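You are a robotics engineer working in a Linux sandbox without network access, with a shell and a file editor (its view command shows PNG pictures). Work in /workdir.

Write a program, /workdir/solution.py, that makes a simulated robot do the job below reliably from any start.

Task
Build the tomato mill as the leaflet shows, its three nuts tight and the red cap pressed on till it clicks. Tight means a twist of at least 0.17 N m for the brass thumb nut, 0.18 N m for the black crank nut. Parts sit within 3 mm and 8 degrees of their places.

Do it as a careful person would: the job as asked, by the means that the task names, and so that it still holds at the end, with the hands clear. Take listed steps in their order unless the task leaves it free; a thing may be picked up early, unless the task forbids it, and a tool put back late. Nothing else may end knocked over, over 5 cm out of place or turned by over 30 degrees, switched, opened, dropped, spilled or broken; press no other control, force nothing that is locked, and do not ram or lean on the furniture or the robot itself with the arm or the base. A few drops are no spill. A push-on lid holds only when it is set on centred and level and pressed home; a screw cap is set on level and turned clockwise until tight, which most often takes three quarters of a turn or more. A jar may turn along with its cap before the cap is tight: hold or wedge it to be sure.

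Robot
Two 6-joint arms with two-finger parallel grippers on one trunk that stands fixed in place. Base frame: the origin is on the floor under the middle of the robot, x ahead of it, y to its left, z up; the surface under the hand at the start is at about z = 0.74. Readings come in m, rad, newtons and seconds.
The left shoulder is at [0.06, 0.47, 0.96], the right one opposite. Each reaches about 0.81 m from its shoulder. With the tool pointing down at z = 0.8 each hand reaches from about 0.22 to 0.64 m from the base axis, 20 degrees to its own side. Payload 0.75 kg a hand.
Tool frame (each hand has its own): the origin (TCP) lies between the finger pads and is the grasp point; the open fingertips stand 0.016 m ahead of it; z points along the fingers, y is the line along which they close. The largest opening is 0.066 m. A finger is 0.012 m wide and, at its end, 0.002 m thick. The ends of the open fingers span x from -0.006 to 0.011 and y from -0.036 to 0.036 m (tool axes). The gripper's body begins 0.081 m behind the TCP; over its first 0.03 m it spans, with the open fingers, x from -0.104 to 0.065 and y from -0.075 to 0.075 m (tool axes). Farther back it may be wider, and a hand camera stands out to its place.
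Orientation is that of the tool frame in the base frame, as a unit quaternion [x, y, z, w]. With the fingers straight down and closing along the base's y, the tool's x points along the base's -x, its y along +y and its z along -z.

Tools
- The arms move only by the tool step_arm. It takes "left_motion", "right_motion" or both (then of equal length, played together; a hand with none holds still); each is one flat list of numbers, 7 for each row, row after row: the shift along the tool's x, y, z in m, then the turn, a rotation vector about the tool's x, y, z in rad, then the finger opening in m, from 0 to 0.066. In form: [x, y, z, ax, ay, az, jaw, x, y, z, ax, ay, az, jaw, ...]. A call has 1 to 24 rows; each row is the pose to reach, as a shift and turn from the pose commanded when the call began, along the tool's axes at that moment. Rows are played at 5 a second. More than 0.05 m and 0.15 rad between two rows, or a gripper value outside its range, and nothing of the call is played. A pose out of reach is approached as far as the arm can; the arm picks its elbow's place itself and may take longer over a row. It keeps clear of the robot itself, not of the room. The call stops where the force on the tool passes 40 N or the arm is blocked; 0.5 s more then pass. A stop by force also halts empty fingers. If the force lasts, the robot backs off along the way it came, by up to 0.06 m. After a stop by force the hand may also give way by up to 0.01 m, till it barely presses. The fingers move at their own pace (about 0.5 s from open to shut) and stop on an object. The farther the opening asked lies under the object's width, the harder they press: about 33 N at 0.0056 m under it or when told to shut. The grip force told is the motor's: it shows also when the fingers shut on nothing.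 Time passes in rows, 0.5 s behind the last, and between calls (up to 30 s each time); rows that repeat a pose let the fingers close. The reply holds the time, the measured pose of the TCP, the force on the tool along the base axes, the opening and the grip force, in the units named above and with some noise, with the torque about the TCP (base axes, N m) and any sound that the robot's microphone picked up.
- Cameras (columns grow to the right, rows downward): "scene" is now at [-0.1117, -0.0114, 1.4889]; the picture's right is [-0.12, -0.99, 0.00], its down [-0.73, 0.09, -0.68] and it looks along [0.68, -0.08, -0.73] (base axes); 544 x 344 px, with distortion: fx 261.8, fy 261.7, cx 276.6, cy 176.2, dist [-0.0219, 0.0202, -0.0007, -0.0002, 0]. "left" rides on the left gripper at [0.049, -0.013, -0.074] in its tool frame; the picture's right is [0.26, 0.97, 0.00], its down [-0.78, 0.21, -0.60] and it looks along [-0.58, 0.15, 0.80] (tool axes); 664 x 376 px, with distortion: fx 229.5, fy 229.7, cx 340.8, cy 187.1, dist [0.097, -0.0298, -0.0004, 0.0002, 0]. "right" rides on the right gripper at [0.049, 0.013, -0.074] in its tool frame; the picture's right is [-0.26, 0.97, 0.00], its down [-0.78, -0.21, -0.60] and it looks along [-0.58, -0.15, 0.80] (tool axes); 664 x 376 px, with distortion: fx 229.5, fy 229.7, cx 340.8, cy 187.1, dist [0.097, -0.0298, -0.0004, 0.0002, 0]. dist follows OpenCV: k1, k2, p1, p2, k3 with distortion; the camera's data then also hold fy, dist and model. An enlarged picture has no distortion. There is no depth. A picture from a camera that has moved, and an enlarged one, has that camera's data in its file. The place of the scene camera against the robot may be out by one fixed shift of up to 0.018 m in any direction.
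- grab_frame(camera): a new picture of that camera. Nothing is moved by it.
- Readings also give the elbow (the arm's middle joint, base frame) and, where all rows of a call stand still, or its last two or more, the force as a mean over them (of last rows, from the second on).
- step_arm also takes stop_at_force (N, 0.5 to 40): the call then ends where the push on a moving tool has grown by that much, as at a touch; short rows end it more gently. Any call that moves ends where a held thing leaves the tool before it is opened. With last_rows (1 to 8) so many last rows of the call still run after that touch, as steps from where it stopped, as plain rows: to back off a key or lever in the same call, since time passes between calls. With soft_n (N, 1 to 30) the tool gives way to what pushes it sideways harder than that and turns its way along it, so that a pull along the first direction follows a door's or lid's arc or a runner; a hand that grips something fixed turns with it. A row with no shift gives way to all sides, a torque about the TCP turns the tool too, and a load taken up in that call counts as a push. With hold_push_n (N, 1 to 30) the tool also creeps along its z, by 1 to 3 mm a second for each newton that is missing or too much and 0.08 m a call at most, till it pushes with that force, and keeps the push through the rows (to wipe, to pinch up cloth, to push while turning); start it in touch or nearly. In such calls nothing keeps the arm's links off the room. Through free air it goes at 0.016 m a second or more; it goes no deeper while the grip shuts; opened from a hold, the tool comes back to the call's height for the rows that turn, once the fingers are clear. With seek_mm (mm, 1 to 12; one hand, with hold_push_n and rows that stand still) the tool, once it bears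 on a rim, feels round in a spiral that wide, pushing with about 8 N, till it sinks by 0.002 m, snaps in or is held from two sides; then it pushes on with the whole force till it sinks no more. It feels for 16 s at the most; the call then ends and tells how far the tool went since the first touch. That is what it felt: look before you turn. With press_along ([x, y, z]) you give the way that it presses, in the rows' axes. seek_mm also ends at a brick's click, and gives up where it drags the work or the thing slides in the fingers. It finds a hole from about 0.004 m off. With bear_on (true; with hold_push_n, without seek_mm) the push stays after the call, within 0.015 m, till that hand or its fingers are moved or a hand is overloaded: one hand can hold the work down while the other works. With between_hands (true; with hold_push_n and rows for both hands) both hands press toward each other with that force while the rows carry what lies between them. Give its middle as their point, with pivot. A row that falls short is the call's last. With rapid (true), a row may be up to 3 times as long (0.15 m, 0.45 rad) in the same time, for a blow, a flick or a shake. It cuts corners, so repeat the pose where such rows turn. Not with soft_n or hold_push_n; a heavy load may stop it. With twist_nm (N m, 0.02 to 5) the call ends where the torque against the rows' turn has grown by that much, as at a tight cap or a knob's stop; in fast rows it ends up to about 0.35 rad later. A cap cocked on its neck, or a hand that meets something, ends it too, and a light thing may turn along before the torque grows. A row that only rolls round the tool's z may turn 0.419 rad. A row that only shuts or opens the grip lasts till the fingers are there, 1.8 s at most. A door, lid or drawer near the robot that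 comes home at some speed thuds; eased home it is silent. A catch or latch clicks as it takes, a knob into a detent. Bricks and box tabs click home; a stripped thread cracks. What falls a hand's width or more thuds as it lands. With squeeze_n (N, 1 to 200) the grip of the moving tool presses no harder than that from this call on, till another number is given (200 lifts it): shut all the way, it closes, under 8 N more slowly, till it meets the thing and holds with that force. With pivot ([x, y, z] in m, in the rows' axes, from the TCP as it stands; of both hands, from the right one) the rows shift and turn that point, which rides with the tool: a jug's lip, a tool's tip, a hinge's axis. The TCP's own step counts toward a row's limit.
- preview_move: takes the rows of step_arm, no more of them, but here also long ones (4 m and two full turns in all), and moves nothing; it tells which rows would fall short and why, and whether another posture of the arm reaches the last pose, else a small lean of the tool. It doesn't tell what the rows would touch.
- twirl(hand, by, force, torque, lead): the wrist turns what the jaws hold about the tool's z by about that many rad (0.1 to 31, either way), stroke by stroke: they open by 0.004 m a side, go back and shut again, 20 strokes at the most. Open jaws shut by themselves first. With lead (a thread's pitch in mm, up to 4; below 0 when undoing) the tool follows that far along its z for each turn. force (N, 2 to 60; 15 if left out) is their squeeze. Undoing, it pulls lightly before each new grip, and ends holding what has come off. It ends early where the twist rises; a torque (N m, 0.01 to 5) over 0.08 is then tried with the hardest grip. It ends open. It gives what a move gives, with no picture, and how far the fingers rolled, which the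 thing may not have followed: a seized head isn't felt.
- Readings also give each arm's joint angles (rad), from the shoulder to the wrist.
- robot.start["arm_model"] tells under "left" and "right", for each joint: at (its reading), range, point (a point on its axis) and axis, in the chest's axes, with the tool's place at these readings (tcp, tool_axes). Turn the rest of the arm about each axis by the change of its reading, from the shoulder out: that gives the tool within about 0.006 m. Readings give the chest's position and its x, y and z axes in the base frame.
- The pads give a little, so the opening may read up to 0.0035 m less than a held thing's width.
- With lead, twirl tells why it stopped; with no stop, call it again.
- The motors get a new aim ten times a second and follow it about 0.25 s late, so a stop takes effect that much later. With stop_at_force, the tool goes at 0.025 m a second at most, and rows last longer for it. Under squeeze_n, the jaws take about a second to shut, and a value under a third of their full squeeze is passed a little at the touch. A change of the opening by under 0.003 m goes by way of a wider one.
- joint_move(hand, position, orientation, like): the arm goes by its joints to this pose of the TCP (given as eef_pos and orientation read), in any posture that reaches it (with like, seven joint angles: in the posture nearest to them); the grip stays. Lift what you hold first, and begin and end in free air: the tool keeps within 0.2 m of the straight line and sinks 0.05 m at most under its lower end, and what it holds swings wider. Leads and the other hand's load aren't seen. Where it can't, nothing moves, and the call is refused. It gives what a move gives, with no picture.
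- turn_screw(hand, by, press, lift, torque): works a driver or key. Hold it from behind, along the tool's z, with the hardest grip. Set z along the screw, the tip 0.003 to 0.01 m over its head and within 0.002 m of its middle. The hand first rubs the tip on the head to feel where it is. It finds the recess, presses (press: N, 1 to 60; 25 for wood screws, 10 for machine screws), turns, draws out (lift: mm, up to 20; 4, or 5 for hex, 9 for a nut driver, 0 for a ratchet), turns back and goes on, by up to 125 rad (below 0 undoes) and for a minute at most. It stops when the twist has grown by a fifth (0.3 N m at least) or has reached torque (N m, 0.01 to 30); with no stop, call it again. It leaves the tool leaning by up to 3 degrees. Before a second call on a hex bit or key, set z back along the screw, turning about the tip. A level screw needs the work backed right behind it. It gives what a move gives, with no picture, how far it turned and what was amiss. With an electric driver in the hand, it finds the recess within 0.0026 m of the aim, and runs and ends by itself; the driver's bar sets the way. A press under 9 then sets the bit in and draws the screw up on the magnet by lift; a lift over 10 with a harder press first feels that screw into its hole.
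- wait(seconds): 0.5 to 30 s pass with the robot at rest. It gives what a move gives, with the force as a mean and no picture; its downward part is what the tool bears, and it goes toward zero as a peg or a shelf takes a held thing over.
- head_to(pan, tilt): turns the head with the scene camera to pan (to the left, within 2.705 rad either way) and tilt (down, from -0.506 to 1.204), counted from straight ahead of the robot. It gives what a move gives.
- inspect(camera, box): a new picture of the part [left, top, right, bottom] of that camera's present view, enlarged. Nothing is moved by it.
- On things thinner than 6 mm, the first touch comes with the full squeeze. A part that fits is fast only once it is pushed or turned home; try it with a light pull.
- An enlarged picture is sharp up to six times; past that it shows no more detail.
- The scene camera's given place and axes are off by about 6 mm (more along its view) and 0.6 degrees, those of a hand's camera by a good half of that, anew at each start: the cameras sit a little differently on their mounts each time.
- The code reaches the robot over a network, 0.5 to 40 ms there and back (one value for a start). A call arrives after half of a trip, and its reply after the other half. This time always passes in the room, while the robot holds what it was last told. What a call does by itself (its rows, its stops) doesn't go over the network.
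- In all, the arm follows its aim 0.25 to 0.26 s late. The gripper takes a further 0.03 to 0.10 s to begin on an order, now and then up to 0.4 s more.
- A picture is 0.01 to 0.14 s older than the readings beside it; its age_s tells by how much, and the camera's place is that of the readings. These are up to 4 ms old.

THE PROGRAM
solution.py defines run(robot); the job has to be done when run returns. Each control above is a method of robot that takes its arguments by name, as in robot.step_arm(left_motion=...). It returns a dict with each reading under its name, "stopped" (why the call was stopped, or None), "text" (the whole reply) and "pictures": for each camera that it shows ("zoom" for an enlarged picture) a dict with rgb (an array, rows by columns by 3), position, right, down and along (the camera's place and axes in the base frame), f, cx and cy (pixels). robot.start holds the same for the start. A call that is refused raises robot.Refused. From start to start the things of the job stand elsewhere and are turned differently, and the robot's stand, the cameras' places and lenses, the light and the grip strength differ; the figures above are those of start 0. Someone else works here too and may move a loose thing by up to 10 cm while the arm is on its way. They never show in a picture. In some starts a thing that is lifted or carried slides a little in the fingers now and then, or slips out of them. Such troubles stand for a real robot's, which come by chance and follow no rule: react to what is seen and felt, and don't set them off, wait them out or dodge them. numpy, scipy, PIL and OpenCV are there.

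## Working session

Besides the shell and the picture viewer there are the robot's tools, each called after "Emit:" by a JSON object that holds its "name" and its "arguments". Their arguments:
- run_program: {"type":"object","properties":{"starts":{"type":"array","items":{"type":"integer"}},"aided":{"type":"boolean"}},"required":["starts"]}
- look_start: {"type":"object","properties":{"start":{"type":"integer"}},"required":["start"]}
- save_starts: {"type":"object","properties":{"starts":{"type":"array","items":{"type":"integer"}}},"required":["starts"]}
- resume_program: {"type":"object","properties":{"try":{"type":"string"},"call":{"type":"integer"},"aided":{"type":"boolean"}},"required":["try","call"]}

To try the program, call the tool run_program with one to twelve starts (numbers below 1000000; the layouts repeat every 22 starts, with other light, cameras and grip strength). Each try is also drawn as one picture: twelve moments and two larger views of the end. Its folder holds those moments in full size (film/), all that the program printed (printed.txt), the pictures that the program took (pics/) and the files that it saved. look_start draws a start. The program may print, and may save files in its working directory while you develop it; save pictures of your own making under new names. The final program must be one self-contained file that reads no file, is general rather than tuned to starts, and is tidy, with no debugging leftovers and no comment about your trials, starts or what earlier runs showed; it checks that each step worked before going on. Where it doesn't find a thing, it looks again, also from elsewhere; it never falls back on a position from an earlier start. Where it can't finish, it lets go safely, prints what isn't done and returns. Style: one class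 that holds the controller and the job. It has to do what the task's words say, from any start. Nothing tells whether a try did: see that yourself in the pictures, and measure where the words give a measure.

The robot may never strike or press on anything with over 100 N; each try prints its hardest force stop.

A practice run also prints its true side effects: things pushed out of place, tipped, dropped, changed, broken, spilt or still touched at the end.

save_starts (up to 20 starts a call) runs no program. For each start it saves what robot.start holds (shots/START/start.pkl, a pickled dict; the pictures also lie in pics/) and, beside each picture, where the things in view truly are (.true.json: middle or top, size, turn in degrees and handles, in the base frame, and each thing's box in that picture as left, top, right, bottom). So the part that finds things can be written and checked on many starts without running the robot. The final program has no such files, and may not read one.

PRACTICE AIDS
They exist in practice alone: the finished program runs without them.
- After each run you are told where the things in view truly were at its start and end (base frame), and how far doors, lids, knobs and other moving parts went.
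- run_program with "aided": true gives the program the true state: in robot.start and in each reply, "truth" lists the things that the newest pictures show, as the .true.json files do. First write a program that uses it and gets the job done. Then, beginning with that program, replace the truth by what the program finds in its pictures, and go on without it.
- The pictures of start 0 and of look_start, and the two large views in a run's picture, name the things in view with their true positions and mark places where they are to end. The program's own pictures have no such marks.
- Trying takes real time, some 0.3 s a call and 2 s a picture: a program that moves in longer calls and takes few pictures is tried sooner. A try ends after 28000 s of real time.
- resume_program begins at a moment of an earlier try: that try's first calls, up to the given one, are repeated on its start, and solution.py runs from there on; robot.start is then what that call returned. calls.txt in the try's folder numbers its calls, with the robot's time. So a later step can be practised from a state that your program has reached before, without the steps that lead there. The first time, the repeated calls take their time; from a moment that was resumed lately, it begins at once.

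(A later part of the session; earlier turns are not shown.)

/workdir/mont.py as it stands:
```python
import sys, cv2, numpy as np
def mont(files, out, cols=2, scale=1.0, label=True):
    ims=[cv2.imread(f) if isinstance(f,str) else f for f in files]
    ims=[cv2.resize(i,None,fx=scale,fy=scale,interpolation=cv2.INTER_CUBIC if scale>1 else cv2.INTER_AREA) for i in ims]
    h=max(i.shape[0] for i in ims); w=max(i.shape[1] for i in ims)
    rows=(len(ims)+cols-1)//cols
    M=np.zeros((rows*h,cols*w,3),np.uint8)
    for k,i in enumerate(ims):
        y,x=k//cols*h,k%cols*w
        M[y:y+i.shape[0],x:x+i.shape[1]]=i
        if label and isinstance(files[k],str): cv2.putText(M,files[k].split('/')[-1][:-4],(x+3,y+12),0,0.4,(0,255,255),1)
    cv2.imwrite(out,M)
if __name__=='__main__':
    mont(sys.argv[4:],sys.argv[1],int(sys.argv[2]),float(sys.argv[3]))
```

```bash
cd /workdir; cat src/i_plan.py src/j_move.py
```

```text
    # ------------------------------------------------------------ planning

    def balls(self, hand, q, opening, load=None):
        """Balls (x, y, z, radius) that cover an arm from the elbow on, and a load given in the tool's frame."""
        finger = FINGER_BALLS + [0, opening / 2, 0, 0]
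        balls = np.vstack([finger, finger * [1, -1, 1, 1], BODY_BALLS] + [load] * (load is not None))
        elbow, wrist = chain(hand, q)[2][2:4]
        return np.vstack([np.c_[apply(self.tool(hand, q), balls[:, :3]), balls[:, 3]],
                          np.c_[np.linspace(wrist, elbow, 7), np.full(7, 0.045)]])

    def obstacles(self, without=None, site=None):
        """Kind and pose of all parts but one; with a site, as they will be when that one's turn comes."""
        poses = {part.name: part.pose for part in self.parts.values() if part is not without and part.pose is not None}
        if site is not None:
            names = list(PARTS)
            poses.update({name: site @ shift(built_place(name)) for name in names[:names.index(without.name)]
                          if not self.parts[name].mounted})
        return [(PARTS[name], T) for name, T in poses.items()]

    def clearance(self, hand, path, opening, obstacles, load=None, other=None):
        """For each posture of a path, the gap between the arm and the room, the obstacles and other balls."""
        balls = np.array([self.balls(hand, q, opening, load) for q in path])
        P, r = balls[..., :3].reshape(-1, 3), balls[..., 3].ravel()
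        gap = np.min([distance(shape, P) for shape in self.furniture] + [P[:, 2] - TABLE], axis=0) - r
        for kind, T in obstacles:
            near = norm(P - middle_of(kind, T)) - r < girth(kind) + 0.04
            if near.any():
                gap[near] = np.minimum(gap[near], distance(SHAPES[kind], apply(inv(T), P[near])) - r[near])
        near = np.zeros(len(P), bool) if other is None else norm(P - other[-10, :3]) < 0.3
        if near.any():
            gap[near] = np.minimum(gap[near], (norm(P[near, None] - other[:, :3]) - other[:, 3]).min(axis=1) - r[near])
        return (gap * nimbleness(r)).reshape(len(path), -1).min(axis=1)

    def route(self, hand, goal):
        """The corners of a clear way through joint space from where the arm is to the goal."""
        arm = self.arms[hand]
        load, other = None, self.balls(OTHER[hand], self.arms[OTHER[hand]].q, self.arms[OTHER[hand]].opening)
        if arm.held:
            load = part_balls(arm.held.shape)
            load[:, :3] = apply(arm.held.in_hand, load[:, :3])

        def raised(q, k):
            return q + k * (RAISED - q) * [0, 1, 1, 1, 1, 0]

        random = np.random.default_rng(0)
        options = [[]] + [[raised(arm.q, a), raised(goal, b)] for a, b in product((0.3, 0.6, 1.0), repeat=2)]
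        options += [[raised(q, random.uniform(0, 1)) + random.normal(0, [0.15, 0.15, 0.15, 0.2, 0.3, 0.6])
                     for q in (arm.q, goal)] for _ in range(40)]
        best = np.inf, None
        for count, vias in enumerate(options):
            if best[0] < 0.2 + 0.03 * count:
                break
            corners = [arm.q] + [np.clip(q, JOINT_LOW, JOINT_HIGH) for q in vias] + [goal]
            path = [arm.q] + self.in_steps(hand, corners, 0.018)
            gaps = self.clearance(hand, path, arm.opening, self.obstacles(arm.held), load, other)
            steps = np.arange(len(path))
            wanted = np.minimum(0.03, np.minimum(gaps[0] + 0.003 * steps, gaps[-1] + 0.003 * steps[::-1]))
            cost = 0.003 * len(path) + np.sum((np.maximum(wanted - gaps, 0) / 0.012) ** 2)
            if cost < best[0] and np.all(gaps > np.minimum(wanted, 0.012) - 0.006):
                best = cost, corners
        if best[1] is None:
            raise Trouble('the %s arm finds no clear way' % hand)
        return best[1]

    def ease(self, hand, places, ways, height):
        """Postures and their cost for each place of a part and each of the grasps ways.

        The hand has to come from the stand-off and to hold the part at the given height above its place."""
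        T = places[..., None, :, :] @ np.array([grasp.pose for grasp in ways])
        T = np.stack([T, T @ shift(-STAND_OFF * Z), shift(height * Z) @ T], axis=-3)
        offsets, flex, base, tip, _ = np.split(self.arms[hand].error, ERROR_GROUPS)
        paths = inverse(hand, shift(-base) @ T @ shift(-tip)) - offsets - flex * joint_loads(hand, RAISED)
        return paths, posture_cost(paths).max(axis=-1)

    def crowding(self, hand, path, opening, obstacles, kind, T):
        """The cost of the room that a hand lacks along a path that begins at a part with the pose T."""
        gap = self.clearance(hand, path[:1], opening, [(kind, T)] + obstacles)[0]
        if gap > 0.004:
            gap = min(gap, self.clearance(hand, path[1:], opening, obstacles).min())
        return 3 * max(0.0, 1 - gap / 0.015) ** 2 if gap > 0.004 else np.inf

    def best_place(self, hand, grasp, kind, places, paths, costs, obstacles):
        """The cost and the pose of that one of a part's like poses at which a grasp works best."""
        least, place = np.inf, None
        for i in np.argsort(costs):
            if costs[i] < least - 0.1:
                cost = costs[i] + self.crowding(hand, paths[i], grasp.opening, obstacles, kind, places[i])
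                least, place = (cost, places[i]) if cost < least else (least, place)
        return least, place

    def transfer(self, part, source, target, final, obstacles):
        """The best way for one hand to carry a part to a place on the table or, if final, in the mill; or None."""
        ways, period = [grasp for grasp in grasps(part.kind) if grasp.final or not final], KINDS[part.kind].turn
        ends, options, best = (source @ spins(period), target @ spins(min(period, np.pi) * final)), [], None
        for hand in SIDE:
            eased = (self.ease(hand, ends[0], ways, LIFT),
                     self.ease(hand, ends[1], ways, SEATS[part.name].clear * MM if final else LIFT))
            options += [(grasp.cost + sum(cost[:, i].min() for _, cost in eased), hand, grasp,
                         [(paths[:, i], cost[:, i]) for paths, cost in eased]) for i, grasp in enumerate(ways)]
        for hope, hand, grasp, eased in sorted(options, key=lambda option: option[0]):
            if hope >= (best.cost - 0.2 if best else np.inf):
                break
            second, end = self.best_place(hand, grasp, part.kind, ends[1], *eased[1], obstacles)
            if end is not None:
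                first, start = self.best_place(hand, grasp, part.kind, ends[0], *eased[0], obstacles)
                if grasp.cost + first + second < (best.cost if best else np.inf):
                    best = Transfer(grasp.cost + first + second, hand,
                                    grasp._replace(pose=inv(source) @ start @ grasp.pose),
                                    inv(target) @ end @ inv(start) @ source)
        return best

    def gap_to(self, part, a, b):
        """How far a part's footprint lies from the stretches between the points a and b."""
        points = np.linspace(*spine(part.kind, part.pose), 7)
        return np.min([gap_to_line(p, a, b) for p in points], axis=0) - KINDS[part.kind].half_width

    def stand_sweep(self, goals):
        """The stand's spine at some moments of its way to one or many goals."""
        now = self.parts['stand'].pose
        return [spine('stand', now + t * (goals - now)) for t in np.linspace(0, 1, 5)]

    def in_the_way(self, part, goals):
        """Whether a part lies where the stand has to pass, or too near its goal to be taken from there."""
        sweep = self.stand_sweep(goals)
        gaps = [self.gap_to(part, a, b) - KINDS['stand'].half_width for a, b in sweep]
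        moves = norm(sweep[0][0] - sweep[-1][0]) + norm(sweep[0][1] - sweep[-1][1]) > 0.012
        return moves & (np.min(gaps, axis=0) < 0.012)

    def choose_site(self):
        """The pose for the stand, within the arms' reach from above, that takes the least work to get to."""
        now = self.parts['stand'].pose
        sites = np.array([shift([x, y, 0]) @ now @ spin(a) for x in np.arange(-26, 9) * 0.01
                          for y in np.arange(-30, 31) * 0.01 for a in np.arange(-10, 11) * 0.1])
        sites = sites[(workability(sites) > 0.012) & (np.min(spine('stand', sites), axis=0)[:, 0] > 0.27)]
        work = sum(norm((sites - now) @ [s * STUD * MM, 0, 0, 1]) for s in (1, -1)) / 0.1
        moves = {}
        for part, name in product(self.lying(), SEATS):
            if name == part.name or part.kind == PARTS[name] == 'brass':
                gain = HAND * np.sin(min(0.6, max(grasp.tilt for grasp in grasps(part.kind) if grasp.final)))
                need = []
                for hand in SIDE:
                    serves = norm((sites @ np.r_[built_place(name), 1] - np.r_[shoulder(hand), 1])[:, :2]) < 0.54 + gain
                    far = norm((part.pose[:3, 3] - shoulder(hand))[:2])
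                    need.append(np.where(serves, (far > 0.575 + gain) + 2.5 * (far > 0.72), 9))
                moves[part.name, name] = np.maximum(np.min(need, axis=0), self.in_the_way(part, sites))
        first, second = (name for name in SEATS if PARTS[name] == 'brass')
        work += sum(count for (name, _), count in moves.items() if PARTS[name] != 'brass')
        work += np.minimum(moves[first, first] + moves[second, second], moves[first, second] + moves[second, first])
        return sites[work.argmin()]

    def mounting(self, part, source, site):
        """The best way to mount a part from a pose on the table, once its turn has come; or None."""
        goal = self.seat(part) if self.parts[SEATS[part.name].support].mounted else site @ shift(built_place(part.name))
        return self.transfer(part, source, goal, True, self.obstacles(part, site))

    def choose_spot(self, part, site):
        """A move to a free place on the table, from which the part can be mounted or at least passed on."""
        kind, seat = KINDS[part.kind], SEATS[part.name]
        radius = kind.radius + kind.middle
        spots = np.array([shift([x, y, TABLE]) for x in np.arange(0.215 + radius, 0.62, 0.025)
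                          for y in np.arange(-0.6, 0.57, 0.025)])
        room = np.min([distance(shape, spots[:, :3, 3] + 0.01 * Z) for shape in self.furniture]
                      + [norm(spots[:, :2, 3] - p[:2]) + radius - 0.025 for p in [part.pose[:3, 3]] + part.visited]
                      + [gap_to_line(spots[:, :2, 3], *spine(other.kind, other.pose)) - KINDS[other.kind].half_width
                         for other in self.lying() if other is not part], axis=0) - radius
        spots, room = spots[room > 0.012], room[room > 0.012]
        swept = np.min([gap_to_line(spots[:, :2, 3], a, b) for a, b in self.stand_sweep(site)], axis=0)
        swept = swept < KINDS['stand'].half_width + radius + 0.02
        ways, seats = grasps(part.kind), site @ shift(built_place(part.name)) @ spins(min(kind.turn, np.pi))
        now, later = self.obstacles(part), self.obstacles(part, site)
        give, take, detour = [], [], []
        for hand in SIDE:
            there = self.ease(hand, spots[:, None] @ spins(np.pi / 4), ways, LIFT)[1].min(axis=1)
            there += [grasp.cost for grasp in ways]
            give.append((there + self.ease(hand, part.pose @ spins(kind.turn), ways, LIFT)[1].min(axis=0)).min(axis=1))
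            paths, costs = self.ease(hand, seats, ways, seat.clear * MM)
            mount = [self.best_place(hand, grasp, part.kind, seats, paths[:, i], costs[:, i], later)[0]
                     if grasp.final else np.inf for i, grasp in enumerate(ways)]
            take.append((there + mount).min(axis=1) + np.where(swept, np.inf, 0))
            detour.append(10 + min(mount) + np.minimum(3 * there.min(axis=1), 10)
                          + 10 * norm(spots[:, :2, 3] - shoulder(hand)[:2]))
        detour = np.min(detour, axis=0)
        extra = 2 * np.maximum(0, 1 - room / 0.04) + 2 * norm(spots[:, :2, 3] - part.pose[:2, 3])
        hope = np.min(give, axis=0) + np.minimum(np.min(take, axis=0), detour) + extra
        best, tried = (np.inf, None, None), []
        for i in np.argsort(hope):
            if hope[i] + 0.3 * len(tried) >= best[0] or len(tried) == 30:
                break
            if all(norm(spots[i, :3, 3] - other) > 0.03 for other in tried):
                tried.append(spots[i, :3, 3])
                first = self.transfer(part, part.pose, spots[i], False, now)
                if first:
                    second = not swept[i] and self.mounting(part, spots[i] @ first.turn, site)
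                    cost = first.cost + (second.cost if second else detour[i]) + extra[i]
                    best = (cost, first, spots[i] @ first.turn) if cost < best[0] else best
        return best

    def choose_drag(self, site):
        """The best next pull on one of the stand's posts toward a site: hand, grasp and the shift."""
        stand, best = self.parts['stand'], (np.inf, None)
        for s in (1, -1):
            post = shift([s * STUD * MM, 0, 0])
            left = ((site - stand.pose) @ post)[:3, 3]
            by = left * min(1.0, 0.1 / (norm(left) + 1e-9))
            ways = [Grasp(post @ pinch((0, 0, height), azimuth, tilt, depth=10), 0.0148, 0.036, tilt, False,
                          (height - 45) / 50 + (tilt - 0.75) ** 2)
                    for height in (50, 75) for azimuth in np.arange(24) * np.pi / 12 for tilt in (0.65, 0.8, 0.95)]
            places = np.array([shift(t * by) @ stand.pose for t in (0, 0.33, 0.67, 1.1)])
            for hand in SIDE:
                paths, costs = self.ease(hand, places, ways, 0)
                costs = costs.max(axis=0) + [grasp.cost for grasp in ways] - 8 * norm(left) / max(
                    norm((site - stand.pose) @ [k * STUD * MM, 0, 0, 1]) for k in (1, -1))
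                for i in np.argsort(costs):
                    if costs[i] < best[0]:
                        cost = costs[i] + self.crowding(hand, np.vstack(paths[:, i, :2]), ways[i].opening,
                                                        self.obstacles(stand), 'stand', stand.pose)
                        best = (cost, (hand, ways[i], by)) if cost < best[0] else best
        if best[1] is None:
            raise Trouble('no hand can pull the stand')
        return best[1]

    def choose_lookout(self, hand, part):
        """A posture from which a free hand's camera sees a part on the mill from the side."""
        worker, sight = OTHER[hand], unit(np.array([-0.42, -0.11 * SIDE[hand], 0.9]))
        aimed = pose(rot(unit(np.cross(sight, Z)) * angle(sight, Z))) @ shift(-self.arms[hand].mount[:3, 3])
        ways = list(product(np.arange(24) * np.pi / 12, (0.3, 0.45, 0.6), (0.25, 0.3, 0.35)))
        focus = self.seat(part)[:3, 3] + [0, 0, SEATS[part.name].entry * MM + KINDS[part.kind].height / 2 - 0.02]
        eyes = np.array([shift(focus) @ pose(rot_z(bearing) @ rot_y(np.pi / 2 + dip)) @ shift(-far * Z)
                         for bearing, dip, far in ways])
        postures = inverse(hand, eyes[:, None] @ spins(np.pi / 6) @ aimed)
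        costs = posture_cost(postures) + np.array([[3 * dip + 10 * far] for _, dip, far in ways])
        other = self.balls(worker, self.arms[worker].q, OPEN)
        best = np.inf, None
        for i in np.argsort(costs.min(axis=1)):
            q, cost = postures[i, costs[i].argmin()], costs[i].min()
            if cost < best[0] and self.clearance(hand, [q], OPEN, self.obstacles(), other=other)[0] > 0.05:
                view = self.placed(SimpleNamespace(camera=worker, arms={worker: (self.arms[worker].q, self.arms[worker].opening)},
                                                   f=400, centre=np.zeros(2), size=np.zeros(2)))
                view.eye = eyes[i]
                shown, whole = (len(outline(view, [(part.shape, part.pose)], screens, margin=-2000)[0])
                                for screens in (self.screens_for(view, part), []))
                cost += 6 * (1 - shown / max(whole, 1))
                best = (cost, q) if cost < best[0] else best
        return best[1]

    # ------------------------------------------------------------ moving

    def play(self, hand, path, push=np.zeros(3), learn=True, **options):
        """Leads a hand through a list of joint readings; each aim lies beyond by the sag and the friction."""
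        arm = self.arms[hand]
        aims, last, way = [arm.aim], arm.q, np.zeros(6)
        for q in path:
            if q is not last:
                way = np.sign(q - last) * (np.abs(q - last) > 2e-4)
            last, aim = q, q + (np.c_[self.loads(hand, q, push), np.ones(6), way] * arm.drive).sum(axis=1)
            step = twist(forward(hand, aims[-1]), forward(hand, aim))
            aims += list(np.linspace(aims[-1], aim, int(max(norm(step[:3]) / 0.046, norm(step[3:]) / 0.14)) + 2)[1:])
        first, reply = arm.q, self.send(hand, aims[1:], **options)
        if learn and not reply['stopped']:
            self.learn_drive(hand, way, np.abs(arm.q - first) < 4e-4)
        return reply

    def send(self, hand, aims, **options):
        """Plays one row for each aim of the joints."""
        arm = self.arms[hand]
        for i in range(0, len(aims), 24):
            back = inv(forward(hand, arm.aim))
            steps = [back @ forward(hand, aim) for aim in aims[i:i + 24]]
            rows = [float(value) for T in steps for value in (*T[:3, 3], *rotvec(T[:3, :3]), arm.jaw)]
            reply = self.read(self.robot.step_arm(**{hand + '_motion': rows}, **options))
            arm.aim = arm.q if reply['stopped'] else aims[i:i + 24][-1]
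            if reply['stopped']:
                break
        return reply

    def learn_drive(self, hand, way, stuck):
        """Refines each moved joint's sag and friction from how far it came to rest short of its aim."""
        arm = self.arms[hand]
        terms = np.c_[self.loads(hand, arm.q), np.ones(6), way]
        lag = arm.aim - arm.q + way * stuck * 1.5e-3
        for j in np.flatnonzero(way):
            doubt = arm.drive_doubt[j] + DRIVE_DRIFT
            gain = doubt @ terms[j] / (terms[j] @ doubt @ terms[j] + DRIVE_NOISE[j] ** 2)
            arm.drive[j] += gain * (lag[j] - terms[j] @ arm.drive[j])
            arm.drive_doubt[j] = doubt - np.outer(gain, terms[j] @ doubt)
        arm.drive[:, 2] = np.clip(arm.drive[:, 2], 0, 0.025)

    def in_steps(self, hand, corners, pace):
        """Joint readings along straight joint moves between corners, with the tool at most pace apart."""
        path = []
        for a, b in zip(corners, corners[1:]):
            T = [forward(hand, q) for q in np.linspace(a, b, 4)]
            steps = np.array([twist(A, B) for A, B in zip(T, T[1:])])
            path += list(np.linspace(a, b, int(3 * max(norm(steps[:, :3]).max() / pace,
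                                                       norm(steps[:, 3:]).max() / 0.13)) + 2)[1:])
        return path

    def run_through(self, hand, path, **options):
        """Plays a path that should meet nothing."""
        reply = self.play(hand, path + path[-1:], **options)
        if reply['stopped']:
            raise Trouble('the %s arm was stopped: %s' % (hand, reply['stopped']))

    def follow(self, hand, corners):
        self.run_through(hand, self.in_steps(hand, corners, 0.025 if self.arms[hand].held else 0.04))

    def reachable(self, hand, T):
        q = self.joints(hand, T)
        if q is None:
            raise Trouble('the %s arm cannot reach %s' % (hand, T[:3, 3].round(3)))
        return q

    def travel(self, hand, goal):
        """Takes the tool to a pose by a planned way, with the other arm out of the way."""
        self.follow(hand, self.route(hand, self.reachable(hand, goal)))

    def park(self, hand):
        if np.abs(self.arms[hand].q - PARKED).max() > 0.1:
            self.follow(hand, self.route(hand, PARKED))

    def line(self, hand, goal, pace):
        """Joint readings that lead the tool straight to a pose."""
        start = self.tool(hand)
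        way = twist(start, goal)
        count = int(max(norm(way[:3]) / pace, norm(way[3:]) / 0.08)) + 1
        return [self.reachable(hand, nudged(start, way * (i + 1) / count)) for i in range(count)]

    def glide(self, hand, goal, pace=0.01, **options):
        self.run_through(hand, self.line(hand, goal, pace), **options)

    def loosen(self, hand):
        """Rocks every joint a little, which teaches the controller their friction."""
        for sign in (1, 1, -1, -1, 1, -1):
            self.play(hand, [self.arms[hand].q + sign * 0.008 * np.array([1, 1, -1, 1, 1, 1])] * 2)

    def miss(self, hand, goal, points):
        """How far the tool is off a goal, in units of the finest steps, and how the joints change that.

        It is counted at points given in the tool's frame, and as a turn."""
        T = self.tool(hand)
        A = np.vstack([lever(T[:3, 3], p)[:3] / FINE[:3, None] / len(points) ** 0.5 for p in apply(T, points)]
                      + [np.eye(6)[3:] / FINE[3:, None]])
        return A @ twist(T, goal), A @ jacobian(hand, self.arms[hand].q + self.arms[hand].error[:6])

    def correction(self, hand, goal, points):
        """Joint readings nearer to a goal; small errors are left to the wrist, which sticks the least."""
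        miss, J = self.miss(hand, goal, points)
        options = []
        for large in product((0, 1), repeat=3):
            used = J * [*large, 1, 1, 1]
            step = np.linalg.solve(used.T @ used + 400 * np.eye(6), used.T @ miss)
            options.append((norm(miss - used @ step) ** 2 + 2.5 * sum(large), self.arms[hand].q + step))
        return min(options, key=lambda option: option[0])[1]

    def settle(self, hand, goal, slack, points=(PADS,)):
        """Brings the tool to a nearby pose in free air, within slack times the finest steps it can make."""
        for _ in range(8):
            if np.abs(self.miss(hand, goal, points)[0]).max() < slack:
                return
            self.play(hand, [self.correction(hand, goal, points)] * 2)

    def steer(self, hand, goal, points, drop):
        """A small step: the aim sinks by drop, and the wrist's aim moves against what the tool is off the goal."""
        arm = self.arms[hand]
        miss, J = self.miss(hand, goal, points)
        trim = np.linalg.solve(J[:, 3:].T @ J[:, 3:] + 400 * np.eye(3), J[:, 3:].T @ miss)
        rest = (arm.q + self.loads(hand, arm.q) * arm.drive[:, 0] + arm.drive[:, 1])[3:]
        aim = arm.aim + np.linalg.solve(jacobian(hand, arm.q + arm.error[:6]), np.r_[0, 0, -drop, 0, 0, 0])
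        aim[3:] = np.clip(aim[3:] + 0.7 * trim, rest - WRIST_LEAD, rest + WRIST_LEAD)
        return self.send(hand, [aim])

    def set_jaw(self, hand, opening):
        self.arms[hand].jaw = float(np.clip(opening, 0, OPEN))
        return self.read(self.robot.step_arm(**{hand + '_motion': [0, 0, 0, 0, 0, 0, self.arms[hand].jaw]}))
```

```bash
cd /workdir; cat src/k_hands.py src/m_job.py dev/wrap.py lg dev/ed.py
```

```text
    # ------------------------------------------------------------ taking and placing

    def take_hold(self, part, hand, grasp):
        """Closes a hand on a part, looking at it on the way."""
        arm = self.arms[hand]
        self.park(OTHER[hand])
        self.set_jaw(hand, grasp.opening)
        self.travel(hand, part.pose @ grasp.pose @ shift(-STAND_OFF * Z))
        expected = part.pose
        if not self.look_at(hand, part, 0.02) or norm(twist(expected, part.pose)[:3]) > 0.008:
            raise Moved('the %s is not where it was' % part.name)
        self.observe_all(self.snap(hand))
        self.glide(hand, part.pose @ grasp.pose @ shift(-0.02 * Z))
        if not self.look_at(hand, part):
            raise Moved('the %s is not where it was' % part.name)
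        self.settle(hand, part.pose @ grasp.pose @ shift(-0.012 * Z), 4)
        self.glide(hand, part.pose @ grasp.pose, 0.004)
        self.settle(hand, part.pose @ grasp.pose, 2.5)
        self.set_jaw(hand, 0)
        if not grasp.width - 0.005 < arm.opening < grasp.width + 0.004:
            raise Trouble('the fingers closed to %.4f m on the %s' % (arm.opening, part.name))

    def pick(self, part, hand, grasp):
        """Takes a part and lifts it."""
        arm = self.arms[hand]
        self.take_hold(part, hand, grasp)
        # Closing centres the part between the pads and turns a flat one along them.
        seen, planned = inv(self.tool(hand)) @ part.pose, inv(grasp.pose)
        move = twist(planned @ shift(apply(grasp.pose, PADS)), seen @ shift(apply(grasp.pose, PADS)))
        part.hand, part.in_hand, part.mounted = hand, nudged(planned, move * [1, 0, 1, 0, 1, 0], PADS), False
        arm.held = part
        self.forget(part.slot, HELD_DOUBTS[0])
        self.glide(hand, shift(LIFT * Z) @ self.tool(hand), 0.006)
        self.look_at_held(hand)

    def let_go(self, hand, opening):
        arm = self.arms[hand]
        arm.held.hand, arm.held = None, None
        self.set_jaw(hand, opening)

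    def withdraw(self, hand):
        self.glide(hand, self.tool(hand) @ shift(-STAND_OFF * Z), 0.007)

    def look_at_held(self, hand):
        """Measures how the part sits in the fingers; gives the picture."""
        part = self.arms[hand].held
        picture = self.close_up(hand, part)
        if not self.observe(picture, part, HELD_DOUBTS):
            raise Trouble('the %s does not show in the fingers' % part.name)
        return picture

    def over(self, hand, target, height):
        """The tool's pose that holds its part at a height above a target."""
        return shift(height * Z) @ target @ inv(self.arms[hand].held.in_hand)

    def put_down(self, hand, target, opening):
        """Stands the held part on the table."""
        part = self.arms[hand].held
        self.travel(hand, self.over(hand, target, LIFT))
        self.look_at_held(hand)
        self.glide(hand, self.over(hand, target, 0.003), 0.006)
        self.glide(hand, self.over(hand, target, -0.001), 0.002, push=-1.0 * Z, learn=False)
        self.let_go(hand, opening)
        self.lay(part, part.pose, 2)
        self.withdraw(hand)
        if not self.look_at(hand, part):
            raise Moved('the %s did not stay where it was put' % part.name)

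    def seat(self, part):
        """The pose in which a part belongs in the mill."""
        seat = SEATS[part.name]
        support = self.parts[seat.support].pose
        yaw = heading((self.parts['stand'].pose if part.kind == 'rotor' else support)[:3, 0])
        return pose(rot_z(yaw), support[:3, 3] + rot_z(yaw) @ np.array(seat.place) * MM)

    def observe_mill(self, picture):
        for part in self.lying():
            if part.mounted:
                self.observe(picture, part)

    def look_at_seat(self, hand, whole):
        """Measures the held part and the mill beneath it, from its own hand and from the other one."""
        part, other = self.arms[hand].held, OTHER[hand]
        if whole:
            self.observe_mill(self.snap(hand))
            self.observe_mill(self.snap(other, apply(self.parts['stand'].pose, 0.11 * Z), 0.13))
        self.observe_mill(self.look_at_held(hand))
        picture = self.close_up(other, part, 0.02)
        self.observe_mill(picture)
        self.observe(picture, part, [0] + HELD_DOUBTS[1:2])

    def height(self, part):
        return (part.pose - self.seat(part))[2, 3]

    def sink(self, hand, goal, entry, force):
        """Lowers the held part till it bears with a force, feeling round if that is short of its seat."""
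        part = self.arms[hand].held
        points = apply(part.in_hand, np.array(SEATS[part.name].points) * MM)
        aimed, felt, waited = self.height(part), 0, 0
        while felt < 24:
            height = self.height(part)
            bearing = height - aimed > force * SOFTNESS
            if height < -3 * MM or bearing and height < 2 * MM:
                break
            felt += bearing
            round_about = 0.4 * MM * np.sqrt(felt) * np.array([np.cos(2.4 * felt), np.sin(2.4 * felt), 0])
            target = goal(height, round_about * bearing)
            off = norm((apply(target, points) - apply(self.tool(hand), points))[:, :2]).max()
            wait = entry - MM < height < entry + 3 * MM and off > 0.6 * MM and waited < 8
            waited += wait
            drop = 0 if bearing or wait else 3 * MM if height < entry - 3 * MM else 1.5 * MM
            aimed -= drop
            self.steer(hand, target, points, drop)
        return self.height(part)

    def hover(self, hand, goal, height):
        """Brings the held part over its seat, looks once more, and sets the large joints going downward."""
        self.glide(hand, goal(height + 0.004), 0.005)
        self.look_at_seat(hand, False)
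        part = self.arms[hand].held
        self.settle(hand, goal(height + 0.004), 4, apply(part.in_hand, np.array(SEATS[part.name].points) * MM))
        self.glide(hand, goal(height), 0.002)

    def approach(self, hand, turn):
        """Carries the held part over the mill and posts the other hand's camera; gives its goal by height."""
        part, other = self.arms[hand].held, OTHER[hand]

        def goal(height, aside=np.zeros(3)):
            return self.over(hand, shift(aside) @ self.seat(part) @ turn, height)

        self.travel(hand, goal(SEATS[part.name].clear * MM))
        self.set_jaw(other, OPEN)
        self.follow(other, self.route(other, self.choose_lookout(other, part)))
        self.look_at_seat(hand, True)
        return goal

    def insert(self, hand, goal):
        """Lowers the held part into its seat."""
        part = self.arms[hand].held
        entry = SEATS[part.name].entry * MM
        for _ in range(3):
            self.hover(hand, goal, entry + 0.005)
            if self.sink(hand, goal, entry, 1.5) < 0.003:
                return
        raise Trouble('the %s does not go into its place' % part.name)

    def leave(self, hand, opening):
        """Lets go of a part in its seat and looks whether it sits there."""
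        part = self.arms[hand].held
        self.let_go(hand, opening)
        part.pose = pose(rot_z(heading(part.pose[:3, 0])), self.seat(part)[:3, 3])
        self.tie(part, self.parts[SEATS[part.name].support], spread(0.7, 0.7, 1, 0.5, 0.5, 1))
        self.withdraw(hand)
        for side in (hand, OTHER[hand]):
            picture = self.close_up(side, part, 0.02)
            self.observe_mill(picture)
            self.observe(picture, part, [0, spread(2, 2, 4, 3, 3, 5)])
        part.mounted = True

    # ------------------------------------------------------------ the job

    def move_aside(self, part, site):
        """Moves a part to a better place on the table, if there is a way to."""
        _, plan, spot = self.choose_spot(part, site)
        if plan:
            part.visited.append(part.pose[:3, 3])
            self.pick(part, plan.hand, plan.grasp)
            self.put_down(plan.hand, spot, plan.grasp.opening)
        return plan is not None

    def drag_stand(self, site):
        """Pulls the stand some way toward a site by one of its posts."""
        stand = self.parts['stand']
        hand, grasp, by = self.choose_drag(site)
        self.take_hold(stand, hand, grasp)
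        start, post = self.tool(hand), apply(stand.pose @ grasp.pose, PADS)
        self.run_through(hand, self.line(hand, shift(by) @ start, 0.005), push=STAND_FRICTION * unit(by), learn=False)
        self.play(hand, [self.arms[hand].q] * 2, learn=False)
        moved = (self.tool(hand) - start)[:3, 3] * [1, 1, 0]
        self.set_jaw(hand, grasp.opening)
        # The far post stays about where it was.
        lever_arm = 2 * (post - stand.pose[:3, 3])
        turn = wrap(heading(lever_arm + moved) - heading(lever_arm))
        self.lay(stand, nudged(stand.pose, np.r_[moved, 0, 0, turn], post), 8)
        self.withdraw(hand)
        self.regain(stand, hand)

    def handy(self, part, site):
        plan = self.mounting(part, part.pose, site)
        return plan is not None and plan.cost < 8

    def lay_out(self):
        """Brings the stand within the arms' reach, and each part to where it can be mounted from."""
        stand = self.parts['stand']
        site = self.choose_site()
        self.pair_nuts(site)
        awkward = [part for part in self.lying() if part is not stand and not self.handy(part, site)]
        for _ in range(30):
            arrived = workability(stand.pose) > 0 and max(
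                norm((stand.pose - site) @ [s * STUD * MM, 0, 0, 1]) for s in (1, -1)) < 0.015
            site = stand.pose if arrived else site
            blocking = [part for part in self.lying() if part is not stand and self.in_the_way(part, site)]
            moved = next((part for part in blocking + awkward
                          if len(part.visited) < 3 and self.move_aside(part, site)), None)
            if moved:
                awkward = [part for part in awkward if part is not moved] + [moved] * (not self.handy(moved, site))
            elif arrived:
                stand.mounted = True
                return
            else:
                self.drag_stand(site)
        raise Trouble('the stand does not come within reach')

    def fetch(self, part):
        """Takes a part in a grasp that it can be mounted with, by way of the table if need be."""
        site = self.parts['stand'].pose
        for moves in range(4):
            plan = self.mounting(part, part.pose, site)
            if plan and (plan.cost < 10 or moves):
                self.pick(part, plan.hand, plan.grasp)
                return plan
            if not self.move_aside(part, site):
                break
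        raise Trouble('there is no way to bring the %s to the mill' % part.name)

    def pair_nuts(self, site):
        """Gives each stud the brass nut that lies nearer to its side."""
        one, two = (part for part in self.parts.values() if part.kind == 'brass')
        if (one.pose - two.pose)[1, 3] * site[1, 0] < 0:
            one.pose, two.pose, one.slot, two.slot = two.pose, one.pose, two.slot, one.slot

    def mount(self, part):
        plan = self.fetch(part)
        self.insert(plan.hand, self.approach(plan.hand, plan.turn))
        self.leave(plan.hand, plan.grasp.opening)

"""Development wrapper: traces, overlays, checkpoints."""
import sys,pickle,time,functools,traceback,os,glob
sys.path.insert(0,'/workdir/dev')
from data import *
class Proxy:
    def __init__(s,robot,n=0): s.r=robot; s.n=n; s.start=robot.start; s.Refused=robot.Refused; s.clock=0; s.last=None; s.truth={}; s.heard=None
    def __getattr__(s,name):
        f=getattr(s.r,name)
        def call(**k):
            s.n+=1; r=f(**k); s.last=r; s.clock=r.get('clock',s.clock)
            if r.get('truth'): s.truth=r['truth']
            if s.heard: s.heard(name,k,r)
            return r
        return call
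def fmt(x):
    if isinstance(x,SimpleNamespace): return getattr(x,'name',getattr(x,'camera','ns'))
    if isinstance(x,np.ndarray): return str((x[:3,3]*1000).round(1)) if x.shape==(4,4) else str(x.round(3)) if x.size<8 else 'arr'
    if isinstance(x,Grasp): return 'G(tilt %.2f)'%x.tilt
    if isinstance(x,Transfer): return 'T(%.1f %s %s)'%(x.cost,x.hand,fmt(x.grasp))
    if isinstance(x,float): return '%.4f'%x
    if callable(x) or isinstance(x,(list,tuple)): return '.'
    return str(x)
def mmdeg(x): return np.r_[x[:3]*1000,np.degrees(x[3:])].round(1)
TRACED='survey lay_out move_aside drag_stand fetch mount pick put_down approach insert leave regain sink screw tighten press steady recover rescue check_seated'.split()
SAVED='survey lay_out move_aside drag_stand fetch mount approach insert screw'.split()
class Dev(MillBuilder):
    overlays=True; verbose=True
    def setup(s):
        s.out=open('log.txt','a'); s.depth=0; s.quiet=False; s.robot.heard=s.heard; os.makedirs('ov',exist_ok=True)
    def heard(s,name,k,r):
        if r.get('stopped') or r.get('sound') or name in('twirl','turn_screw') or 'hold_push_n' in k:
            s.log('!',name,{a:b for a,b in k.items() if 'motion' not in a},'stopped:',r.get('stopped'),'|',' / '.join(l for l in r['text'].split('\n') if not l.startswith(('left_','right_','chest','head','clock','truth')))[:500])
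    def log(s,*a): print('%4d %6.1f'%(s.robot.n,s.robot.clock),'  '*s.depth+' '.join(str(x) for x in a),file=s.out,flush=True)
    def save(s,label,**extra):
        d={k:v for k,v in vars(s).items() if k not in('robot','out','lenses','pending')}
        d['lenses']={c:{k:v for k,v in L.items()} for c,L in s.lenses.items()}
        pickle.dump((d,extra),open('ck_%04d_%s.pkl'%(s.robot.n,label.replace(' ','_')),'wb'))
    def flush(s):
        p=getattr(s,'pending',None); s.pending=None
        if p and s.overlays and not s.quiet and p.tried:
            s.placed(p); im=cv2.resize(p.rgb[:,:,::-1],None,fx=1.5,fy=1.5,interpolation=cv2.INTER_CUBIC)
            for part,ok in p.tried:
                if part.pose is not None: draw(p,[(part.shape,part.pose)],s.screens_for(p,part),scale=1.5,im=im,pixels=6,colour=((0,255,255) if part.hand else (255,255,0)) if ok else (0,0,255))
            cv2.imwrite('ov/%04d_%s.jpg'%(p.n,p.camera),im,[cv2.IMWRITE_JPEG_QUALITY,88])
            s.log('see',p.camera[0],'; '.join(p.notes))
    def snap(s,*a):
        s.flush(); p=super().snap(*a); p.tried=[]; p.notes=[]; p.n=s.robot.n; s.pending=p; return p
    def read(s,reply):
        s.flush(); return super().read(reply)
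    def absorb(s,H,prior,found):
        s.found=found; super().absorb(H,prior,found)
    def observe(s,picture,part,*a):
        s.found=None; old=mill.match; got=[]
        def spy(*a,**k): got.append(old(*a,**k)); return got[-1]
        mill.match=spy
        try: r=super().observe(picture,part,*a)
        finally: mill.match=old
        if got and not s.quiet:
            f=s.found or max(got,key=lambda g:g.share); picture.tried.append((part,r)); mv=mmdeg(f.move)
            picture.notes.append('%s%s%s %.2f/%d %s'%('' if r else 'NO ',part.kind,'*%d'%[g is f for g in got].index(True) if len(got)>1 else '',f.share,f.count,' '.join('%g'%v for v in mv) if np.abs(mv).max()>0.75 else ''))
        return r
    def settle(s,hand,goal,slack,points=(PADS,)):
        n=s.robot.n; r=super().settle(hand,goal,slack,points); T=s.tool(hand)
        s.log('settle',s.robot.n-n,mmdeg(np.r_[np.mean(apply(T,points)-apply(goal,points),axis=0),twist(goal,T)[3:]])); return r
    def survey(s):
        s.quiet=True; super().survey(); s.quiet=False
    def offs(s,p):
        T=p.pose; G=s.seat(p); return 'off %s tilt %.1f yaw %.1f'%(((T-G)[:3,3]*1000).round(1),np.degrees(angle(T[:3,2],Z)),np.degrees(wrap(heading(T[:3,0])-heading(G[:3,0]),np.pi/2)))
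    def leave(s,hand,*a):
        p=s.arms[hand].held; super().leave(hand,*a); s.flush(); s.log('LEFT',p.name,s.offs(p))
    def state(s,hand):
        a=s.arms[hand]; t=''
        if a.held and a.held.name in SEATS and s.parts[SEATS[a.held.name].support].mounted: t=s.offs(a.held)
        return t+' F %s w %.1f'%(a.force.round(1),a.opening*1000)
    def steer(s,hand,goal,points,drop):
        r=super().steer(hand,goal,points,drop); p=s.arms[hand].held
        if p: T=p.pose; G=s.seat(p); s.trail=getattr(s,'trail',[])+['%s%.1f,%.1f,%.1f'%('v' if drop else '',*((T-G)[:3,3]*1000))]
        return r
    def sink(s,hand,*a,**k):
        s.trail=[]; r=super().sink(hand,*a,**k); s.log(' '.join(s.trail)); s.log(s.state(hand)); return r
def traced(name):
    f=getattr(Dev,name,None)
    if f is None: return
    def g(s,*a,**k):
        s.flush(); s.log(name,*[fmt(x) for x in a if name not in('sink','feel_round') or isinstance(x,float)]); s.depth+=1; t=time.process_time()
        try: r=f(s,*a,**k)
        except Trouble as e:
            if not getattr(e,'told',0): s.log('TROUBLE',type(e).__name__,e); e.told=1
            raise
        finally: s.flush(); s.depth-=1
        if r is not None and not isinstance(r,np.ndarray): s.log('->',fmt(r))
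        if name in SAVED: s._pic=None; s.save(name+''.join('_'+x.name for x in a if isinstance(x,SimpleNamespace)),result=r if isinstance(r,Transfer) else None,args=[x for x in a if isinstance(x,(str,np.ndarray))])
        return r
    setattr(Dev,name,g)
for n in TRACED: traced(n)
def begin(robot,ck=None):
    if ck:
        f=glob.glob('/workdir/runs/'+ck+'*')[-1]; d,extra=pickle.load(open(f,'rb')); m=Dev.__new__(Dev); vars(m).update(d); m.robot=Proxy(robot,int(f.split('ck_')[1][:4])); m.extra=extra
        for p in m.parts.values(): p.shape=SHAPES[p.kind]; vars(p).setdefault('hand',None)
    else: m=Dev(Proxy(robot))
    m.setup(); return m
#!/bin/bash
# lg RUN [from] [to]
cat /workdir/runs/$1/log.txt | awk -v a=${2:-0} -v b=${3:-99999} '$1>=a && $1<=b {$2=""; print}' | cut -c1-${W:-900}
def edit(p,*pairs):
    p='/workdir/src/'+p if '/' not in p else p
    s=open(p).read()
    for a,b in zip(pairs[::2],pairs[1::2]):
        assert s.count(a)==1,(p,s.count(a),a)
        s=s.replace(a,b)
    open(p,'w').write(s)
def between(p,a,b,new):
    """replace from the start of a up to (not including) b; b=None: to the end"""
    p='/workdir/src/'+p if '/' not in p else p
    s=open(p).read(); i=s.index(a); j=len(s) if b is None else s.index(b,i+1)
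    open(p,'w').write(s[:i]+new+s[j:])
```

View /workdir/start0/pics/000_scene.png

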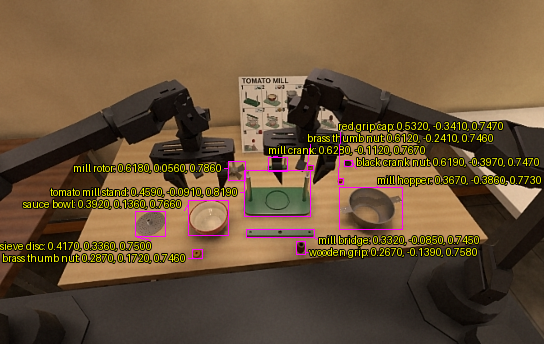

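```bash
cd /workdir; ls runs | tail -8; ./lg 021_start0 | grep -v "see \|settle" | head -60; ./lg 021_start0 | sed -n '/drag_stand/,$p' | tail -40 | cut -c1-250
```

```text
017_start18
018_start18
019_start18
020_start18
021_start0
021_start18
021_start3
021_start5
0  survey
49  lay_out
49  move_aside bridge [356.5 -49.2 739.8]
49  pick bridge right G(tilt 0.15)
71  put_down right [ 522. -600. 740.] 0.0420
79  -> True
79  move_aside second brass nut [356.5 -49.2 739.8]
79  pick second brass nut right G(tilt 0.30)
91  put_down right [ 553. -225. 740.] 0.0429
98  -> True
98  drag_stand [356.5 -49.2 739.8]
112  regain stand right
113  drag_stand [356.5 -49.2 739.8]
129  regain stand right
130  drag_stand [356.5 -49.2 739.8]
145  regain stand right
146  drag_stand [356.5 -49.2 739.8]
159  regain stand right
160  drag_stand [356.5 -49.2 739.8]
177  regain stand right
178  drag_stand [356.5 -49.2 739.8]
191  regain stand right
192  drag_stand [356.5 -49.2 739.8]
207  regain stand right
208  drag_stand [356.5 -49.2 739.8]
222  regain stand right
223  drag_stand [356.5 -49.2 739.8]
237  regain stand right
238  drag_stand [356.5 -49.2 739.8]
251  regain stand right
252  drag_stand [356.5 -49.2 739.8]
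266  regain stand right
267  drag_stand [356.5 -49.2 739.8]
283  regain stand right
284  drag_stand [356.5 -49.2 739.8]
297  regain stand right
298  drag_stand [356.5 -49.2 739.8]
312  regain stand right
313  drag_stand [356.5 -49.2 739.8]
329  regain stand right
330  drag_stand [356.5 -49.2 739.8]
344  regain stand right
345  drag_stand [356.5 -49.2 739.8]
359  regain stand right
360  drag_stand [356.5 -49.2 739.8]
375  regain stand right
376  drag_stand [356.5 -49.2 739.8]
389  regain stand right
390  drag_stand [356.5 -49.2 739.8]
403  regain stand right
404  drag_stand [356.5 -49.2 739.8]
417  regain stand right
418  drag_stand [356.5 -49.2 739.8]
432  regain stand right
433  drag_stand [356.5 -49.2 739.8]
446  regain stand right
447  drag_stand [356.5 -49.2 739.8]
460  regain stand right
461  drag_stand [356.5 -49.2 739.8]
475  regain stand right
452  see r stand 0.93/275 ; bowl 0.84/103
454  see r stand 0.92/285
454  settle 1 [ 0.8 0. 0.5 0.1 -0.1 0. ]
455  settle 0 [ 0.2 -0.1 0.7 0. -0.1 0.2]
460  regain stand right
461  see r stand 0.85/294
461  drag_stand [356.5 -49.2 739.8]
464  see r stand 0.92/274
466  see r stand 0.91/276 ; bowl 0.83/104
468  see r stand 0.92/285
468  settle 1 [ 0.9 -0.2 1.3 0.2 -0.4 -0.3]
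470  settle 1 [-0.4 -0. 1.4 0.2 -0.1 -0.3]
475  regain stand right
476  see r stand 0.84/296
476  drag_stand [356.5 -49.2 739.8]
479  see r stand 0.93/276
481  see r stand 0.91/276 ; bowl 0.84/104
483  see r stand 0.92/289
483  settle 1 [ 0.3 0.3 0.4 0.2 -0.1 -0.1]
484  settle 0 [ 0.5 -0. 0.3 0.2 -0.1 0.2]
489  regain stand right
490  see r stand 0.89/294
490  drag_stand [356.5 -49.2 739.8]
493  see r stand 0.94/277
495  see r stand 0.95/277 ; bowl 0.84/104
497  see r stand 0.90/286
497  settle 1 [ 0.6 0.5 0.8 0.1 -0.3 -0.3]
498  settle 0 [ 0.4 0.7 0.3 0. -0.2 -0.1]
503  regain stand right
504  see r stand 0.87/294
504  drag_stand [356.5 -49.2 739.8]
507  see r stand 0.90/272
509  see r stand 0.90/272 ; bowl 0.84/104
511  see r stand 0.93/285
511  settle 1 [-0.2 0.2 -0.5 0.3 -0.3 -0.2]
512  settle 0 [ 0.5 0.1 -0.2 0.3 -0.1 0. ]
517  regain stand right
518  see r stand 0.88/294
518  TROUBLE Trouble the stand does not come within reach
518  Traceback (most recent call last):
```

```bash
cd /workdir; cat dev/data.py dev/p1.py; ls runs/021_start0 | head -50; ls pics v | head -30
```

```text
import sys,pickle,json,glob; sys.path.insert(0,'/workdir/dev'); sys.path.insert(0,'/workdir')
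from mill import *
import mill
from mont import mont
np.set_printoptions(linewidth=220,suppress=True,precision=2)
NAMES={'tomato mill stand':'stand','sauce bowl':'bowl','mill hopper':'hopper','sieve disc':'sieve','mill rotor':'rotor','mill bridge':'bridge','mill crank':'crank','wooden grip':'grip','brass thumb nut':'brass','black crank nut':'black','red grip cap':'cap'}
def truth_parts(things):
    out=[]
    for t in things:
        if t['name'] in NAMES:
            n=NAMES[t['name']]; T=pose(rot_z(np.radians(t['yaw'])),[*t['centre'][:2],0.74])
            if n=='crank': T=T@shift([-0.0275,0,0])
            out.append((n,T))
    return out
def survey(s):
    D=pickle.load(open(f'/workdir/runs/011_start{s}/survey.pkl','rb')); P=[]
    for d in D['pics']:
        p=make_picture(d['rgb'],d['f'],d['centre'],d['eye']); vars(p).update(d); p.screens=[]; P.append(p)
    return P,truth_parts(D['truth']),D
STARTS=[1,2,4,6,7,8,9,11,12,13,14,15]
def draw(pic,bodies,screens=(),scale=2,crop=None,pixels=4,colour=(255,255,0),im=None):
    if im is None: im=cv2.resize(pic.rgb[:,:,::-1],None,fx=scale,fy=scale,interpolation=cv2.INTER_CUBIC)
    if not bodies: return im
    P,uv,n=outline(pic,bodies,screens,pixels)
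    for p in (uv+0.5)*scale-0.5: cv2.circle(im,tuple(np.round(p*16).astype(int).tolist()),10,colour,-1,cv2.LINE_AA,4)
    if crop and len(uv):
        a=np.maximum((uv.min(0)-crop)*scale,0).astype(int); b=((uv.max(0)+crop)*scale).astype(int); im=im[a[1]:b[1],a[0]:b[0]]
    return im
def fitsize(im,w,h):
    k=min(w/im.shape[1],h/im.shape[0]); return cv2.resize(im,None,fx=k,fy=k,interpolation=cv2.INTER_AREA if k<1 else cv2.INTER_CUBIC)
from data import *
import time
START=pickle.load(open('/workdir/shots/0/start.pkl','rb'))
class Sim(MillBuilder):
    def __init__(s,n):
        super().__init__(SimpleNamespace(start=START)); s.out=[]
        T=json.load(open(glob.glob(f'/workdir/shots/{n}/pics/*scene*.true.json')[0]))['things']; tp=truth_parts(T)
        for part in s.parts.values():
            c=[i for i,(k,G) in enumerate(tp) if k==part.kind]
            part.pose=tp.pop(c[0])[1] if c else shift([0.52,-0.5,TABLE])
        for h in SIDE: s.arms[h].q=PARKED
        if n in STARTS:
            p=survey(n)[0][0]; sort_colours(p); s.furniture.append(leaflet_block(p))
        else: s.furniture.append(block([(x,y,z) for x in (690,800) for y in(-200,200) for z in (740,1020)]))
    def go(s,h,T):
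        q=s.reachable(h,T); r=s.route(h,q); s.arms[h].q=q
    def take_hold(s,part,h,g):
        o=OTHER[h]; s.route(o,PARKED); s.arms[o].q=PARKED; s.arms[h].opening=g.opening
        s.go(h,part.pose@g.pose@shift(-STAND_OFF*Z))
    def pick(s,part,h,g):
        s.take_hold(part,h,g); s.arms[h].q=s.reachable(h,shift(LIFT*Z)@part.pose@g.pose); s.arms[h].held=SimpleNamespace(part=part,pose=inv(g.pose)); part.pose=None
        s.out.append('%s%.1f'%(h[0],angle((inv(g.pose))[:3,2],-Z)))
    def put_down(s,h,T,o,up=LIFT):
        a=s.arms[h]; s.go(h,s.over(h,T,up)); a.q=s.reachable(h,s.over(h,T,0)@shift(-STAND_OFF*Z)); a.held.part.pose=T; 
        if up==LIFT: s.out[-1]+='[%s>%d,%d]'%(a.held.part.kind[:3],T[0,3]*100,T[1,3]*100)
        a.held=None
    def drag_stand(s,site):
        st=s.parts['stand']; h,g,by=s.choose_drag(site); s.take_hold(st,h,g); post=apply(st.pose@g.pose,PADS); L=2*(post-st.pose[:3,3])
        s.arms[h].q=s.reachable(h,shift(by)@st.pose@g.pose@shift(-STAND_OFF*Z))
        st.pose=nudged(st.pose,np.r_[by,0,0,wrap(heading(L+by)-heading(L))],post); s.out.append('DRAG%s%d'%(h[0],norm(by)*100))
if __name__=="__main__":
  for n in [int(a) for a in sys.argv[1:]] or range(20):
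      m=Sim(n); t0=time.process_time()
      try:
          a=m.parts['stand'].pose; m.lay_out(); b=m.parts['stand'].pose
          m.out.append('(%d,%d,%d>%d,%d,%d) |'%(*(a[:2,3]*100),np.degrees(heading(a[:,0])),*(b[:2,3]*100),np.degrees(heading(b[:,0]))))
          for name in SEATS:
              part=m.parts[name]; plan=m.fetch(part); m.put_down(plan.hand,m.seat(part)@plan.turn,0,SEATS[name].clear*MM); part.mounted=True; m.out[-1]+=':%s%.0f'%(part.kind[:3],plan.cost)
      except Trouble as e: m.out.append('FAIL '+str(e))
      print(n,' '.join(m.out),'%.0fs'%(time.process_time()-t0),flush=True)
calls.txt
ck_0049_survey.pkl
ck_0079_move_aside_bridge.pkl
ck_0098_move_aside_second_brass_nut.pkl
ck_0113_drag_stand.pkl
ck_0130_drag_stand.pkl
ck_0146_drag_stand.pkl
ck_0160_drag_stand.pkl
ck_0178_drag_stand.pkl
ck_0192_drag_stand.pkl
ck_0208_drag_stand.pkl
ck_0223_drag_stand.pkl
ck_0238_drag_stand.pkl
ck_0252_drag_stand.pkl
ck_0267_drag_stand.pkl
ck_0284_drag_stand.pkl
ck_0298_drag_stand.pkl
ck_0313_drag_stand.pkl
ck_0330_drag_stand.pkl
ck_0345_drag_stand.pkl
ck_0360_drag_stand.pkl
ck_0376_drag_stand.pkl
ck_0390_drag_stand.pkl
ck_0404_drag_stand.pkl
ck_0418_drag_stand.pkl
ck_0433_drag_stand.pkl
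ck_0447_drag_stand.pkl
ck_0461_drag_stand.pkl
ck_0476_drag_stand.pkl
ck_0490_drag_stand.pkl
ck_0504_drag_stand.pkl
ck_0518_drag_stand.pkl
film
film.png
log.txt
ov
pics
printed.txt
solution.py
pics:

v:
a.png
a2.png
b.png
d_rotor.png
d_stand.png
o1.txt
o2.txt
```

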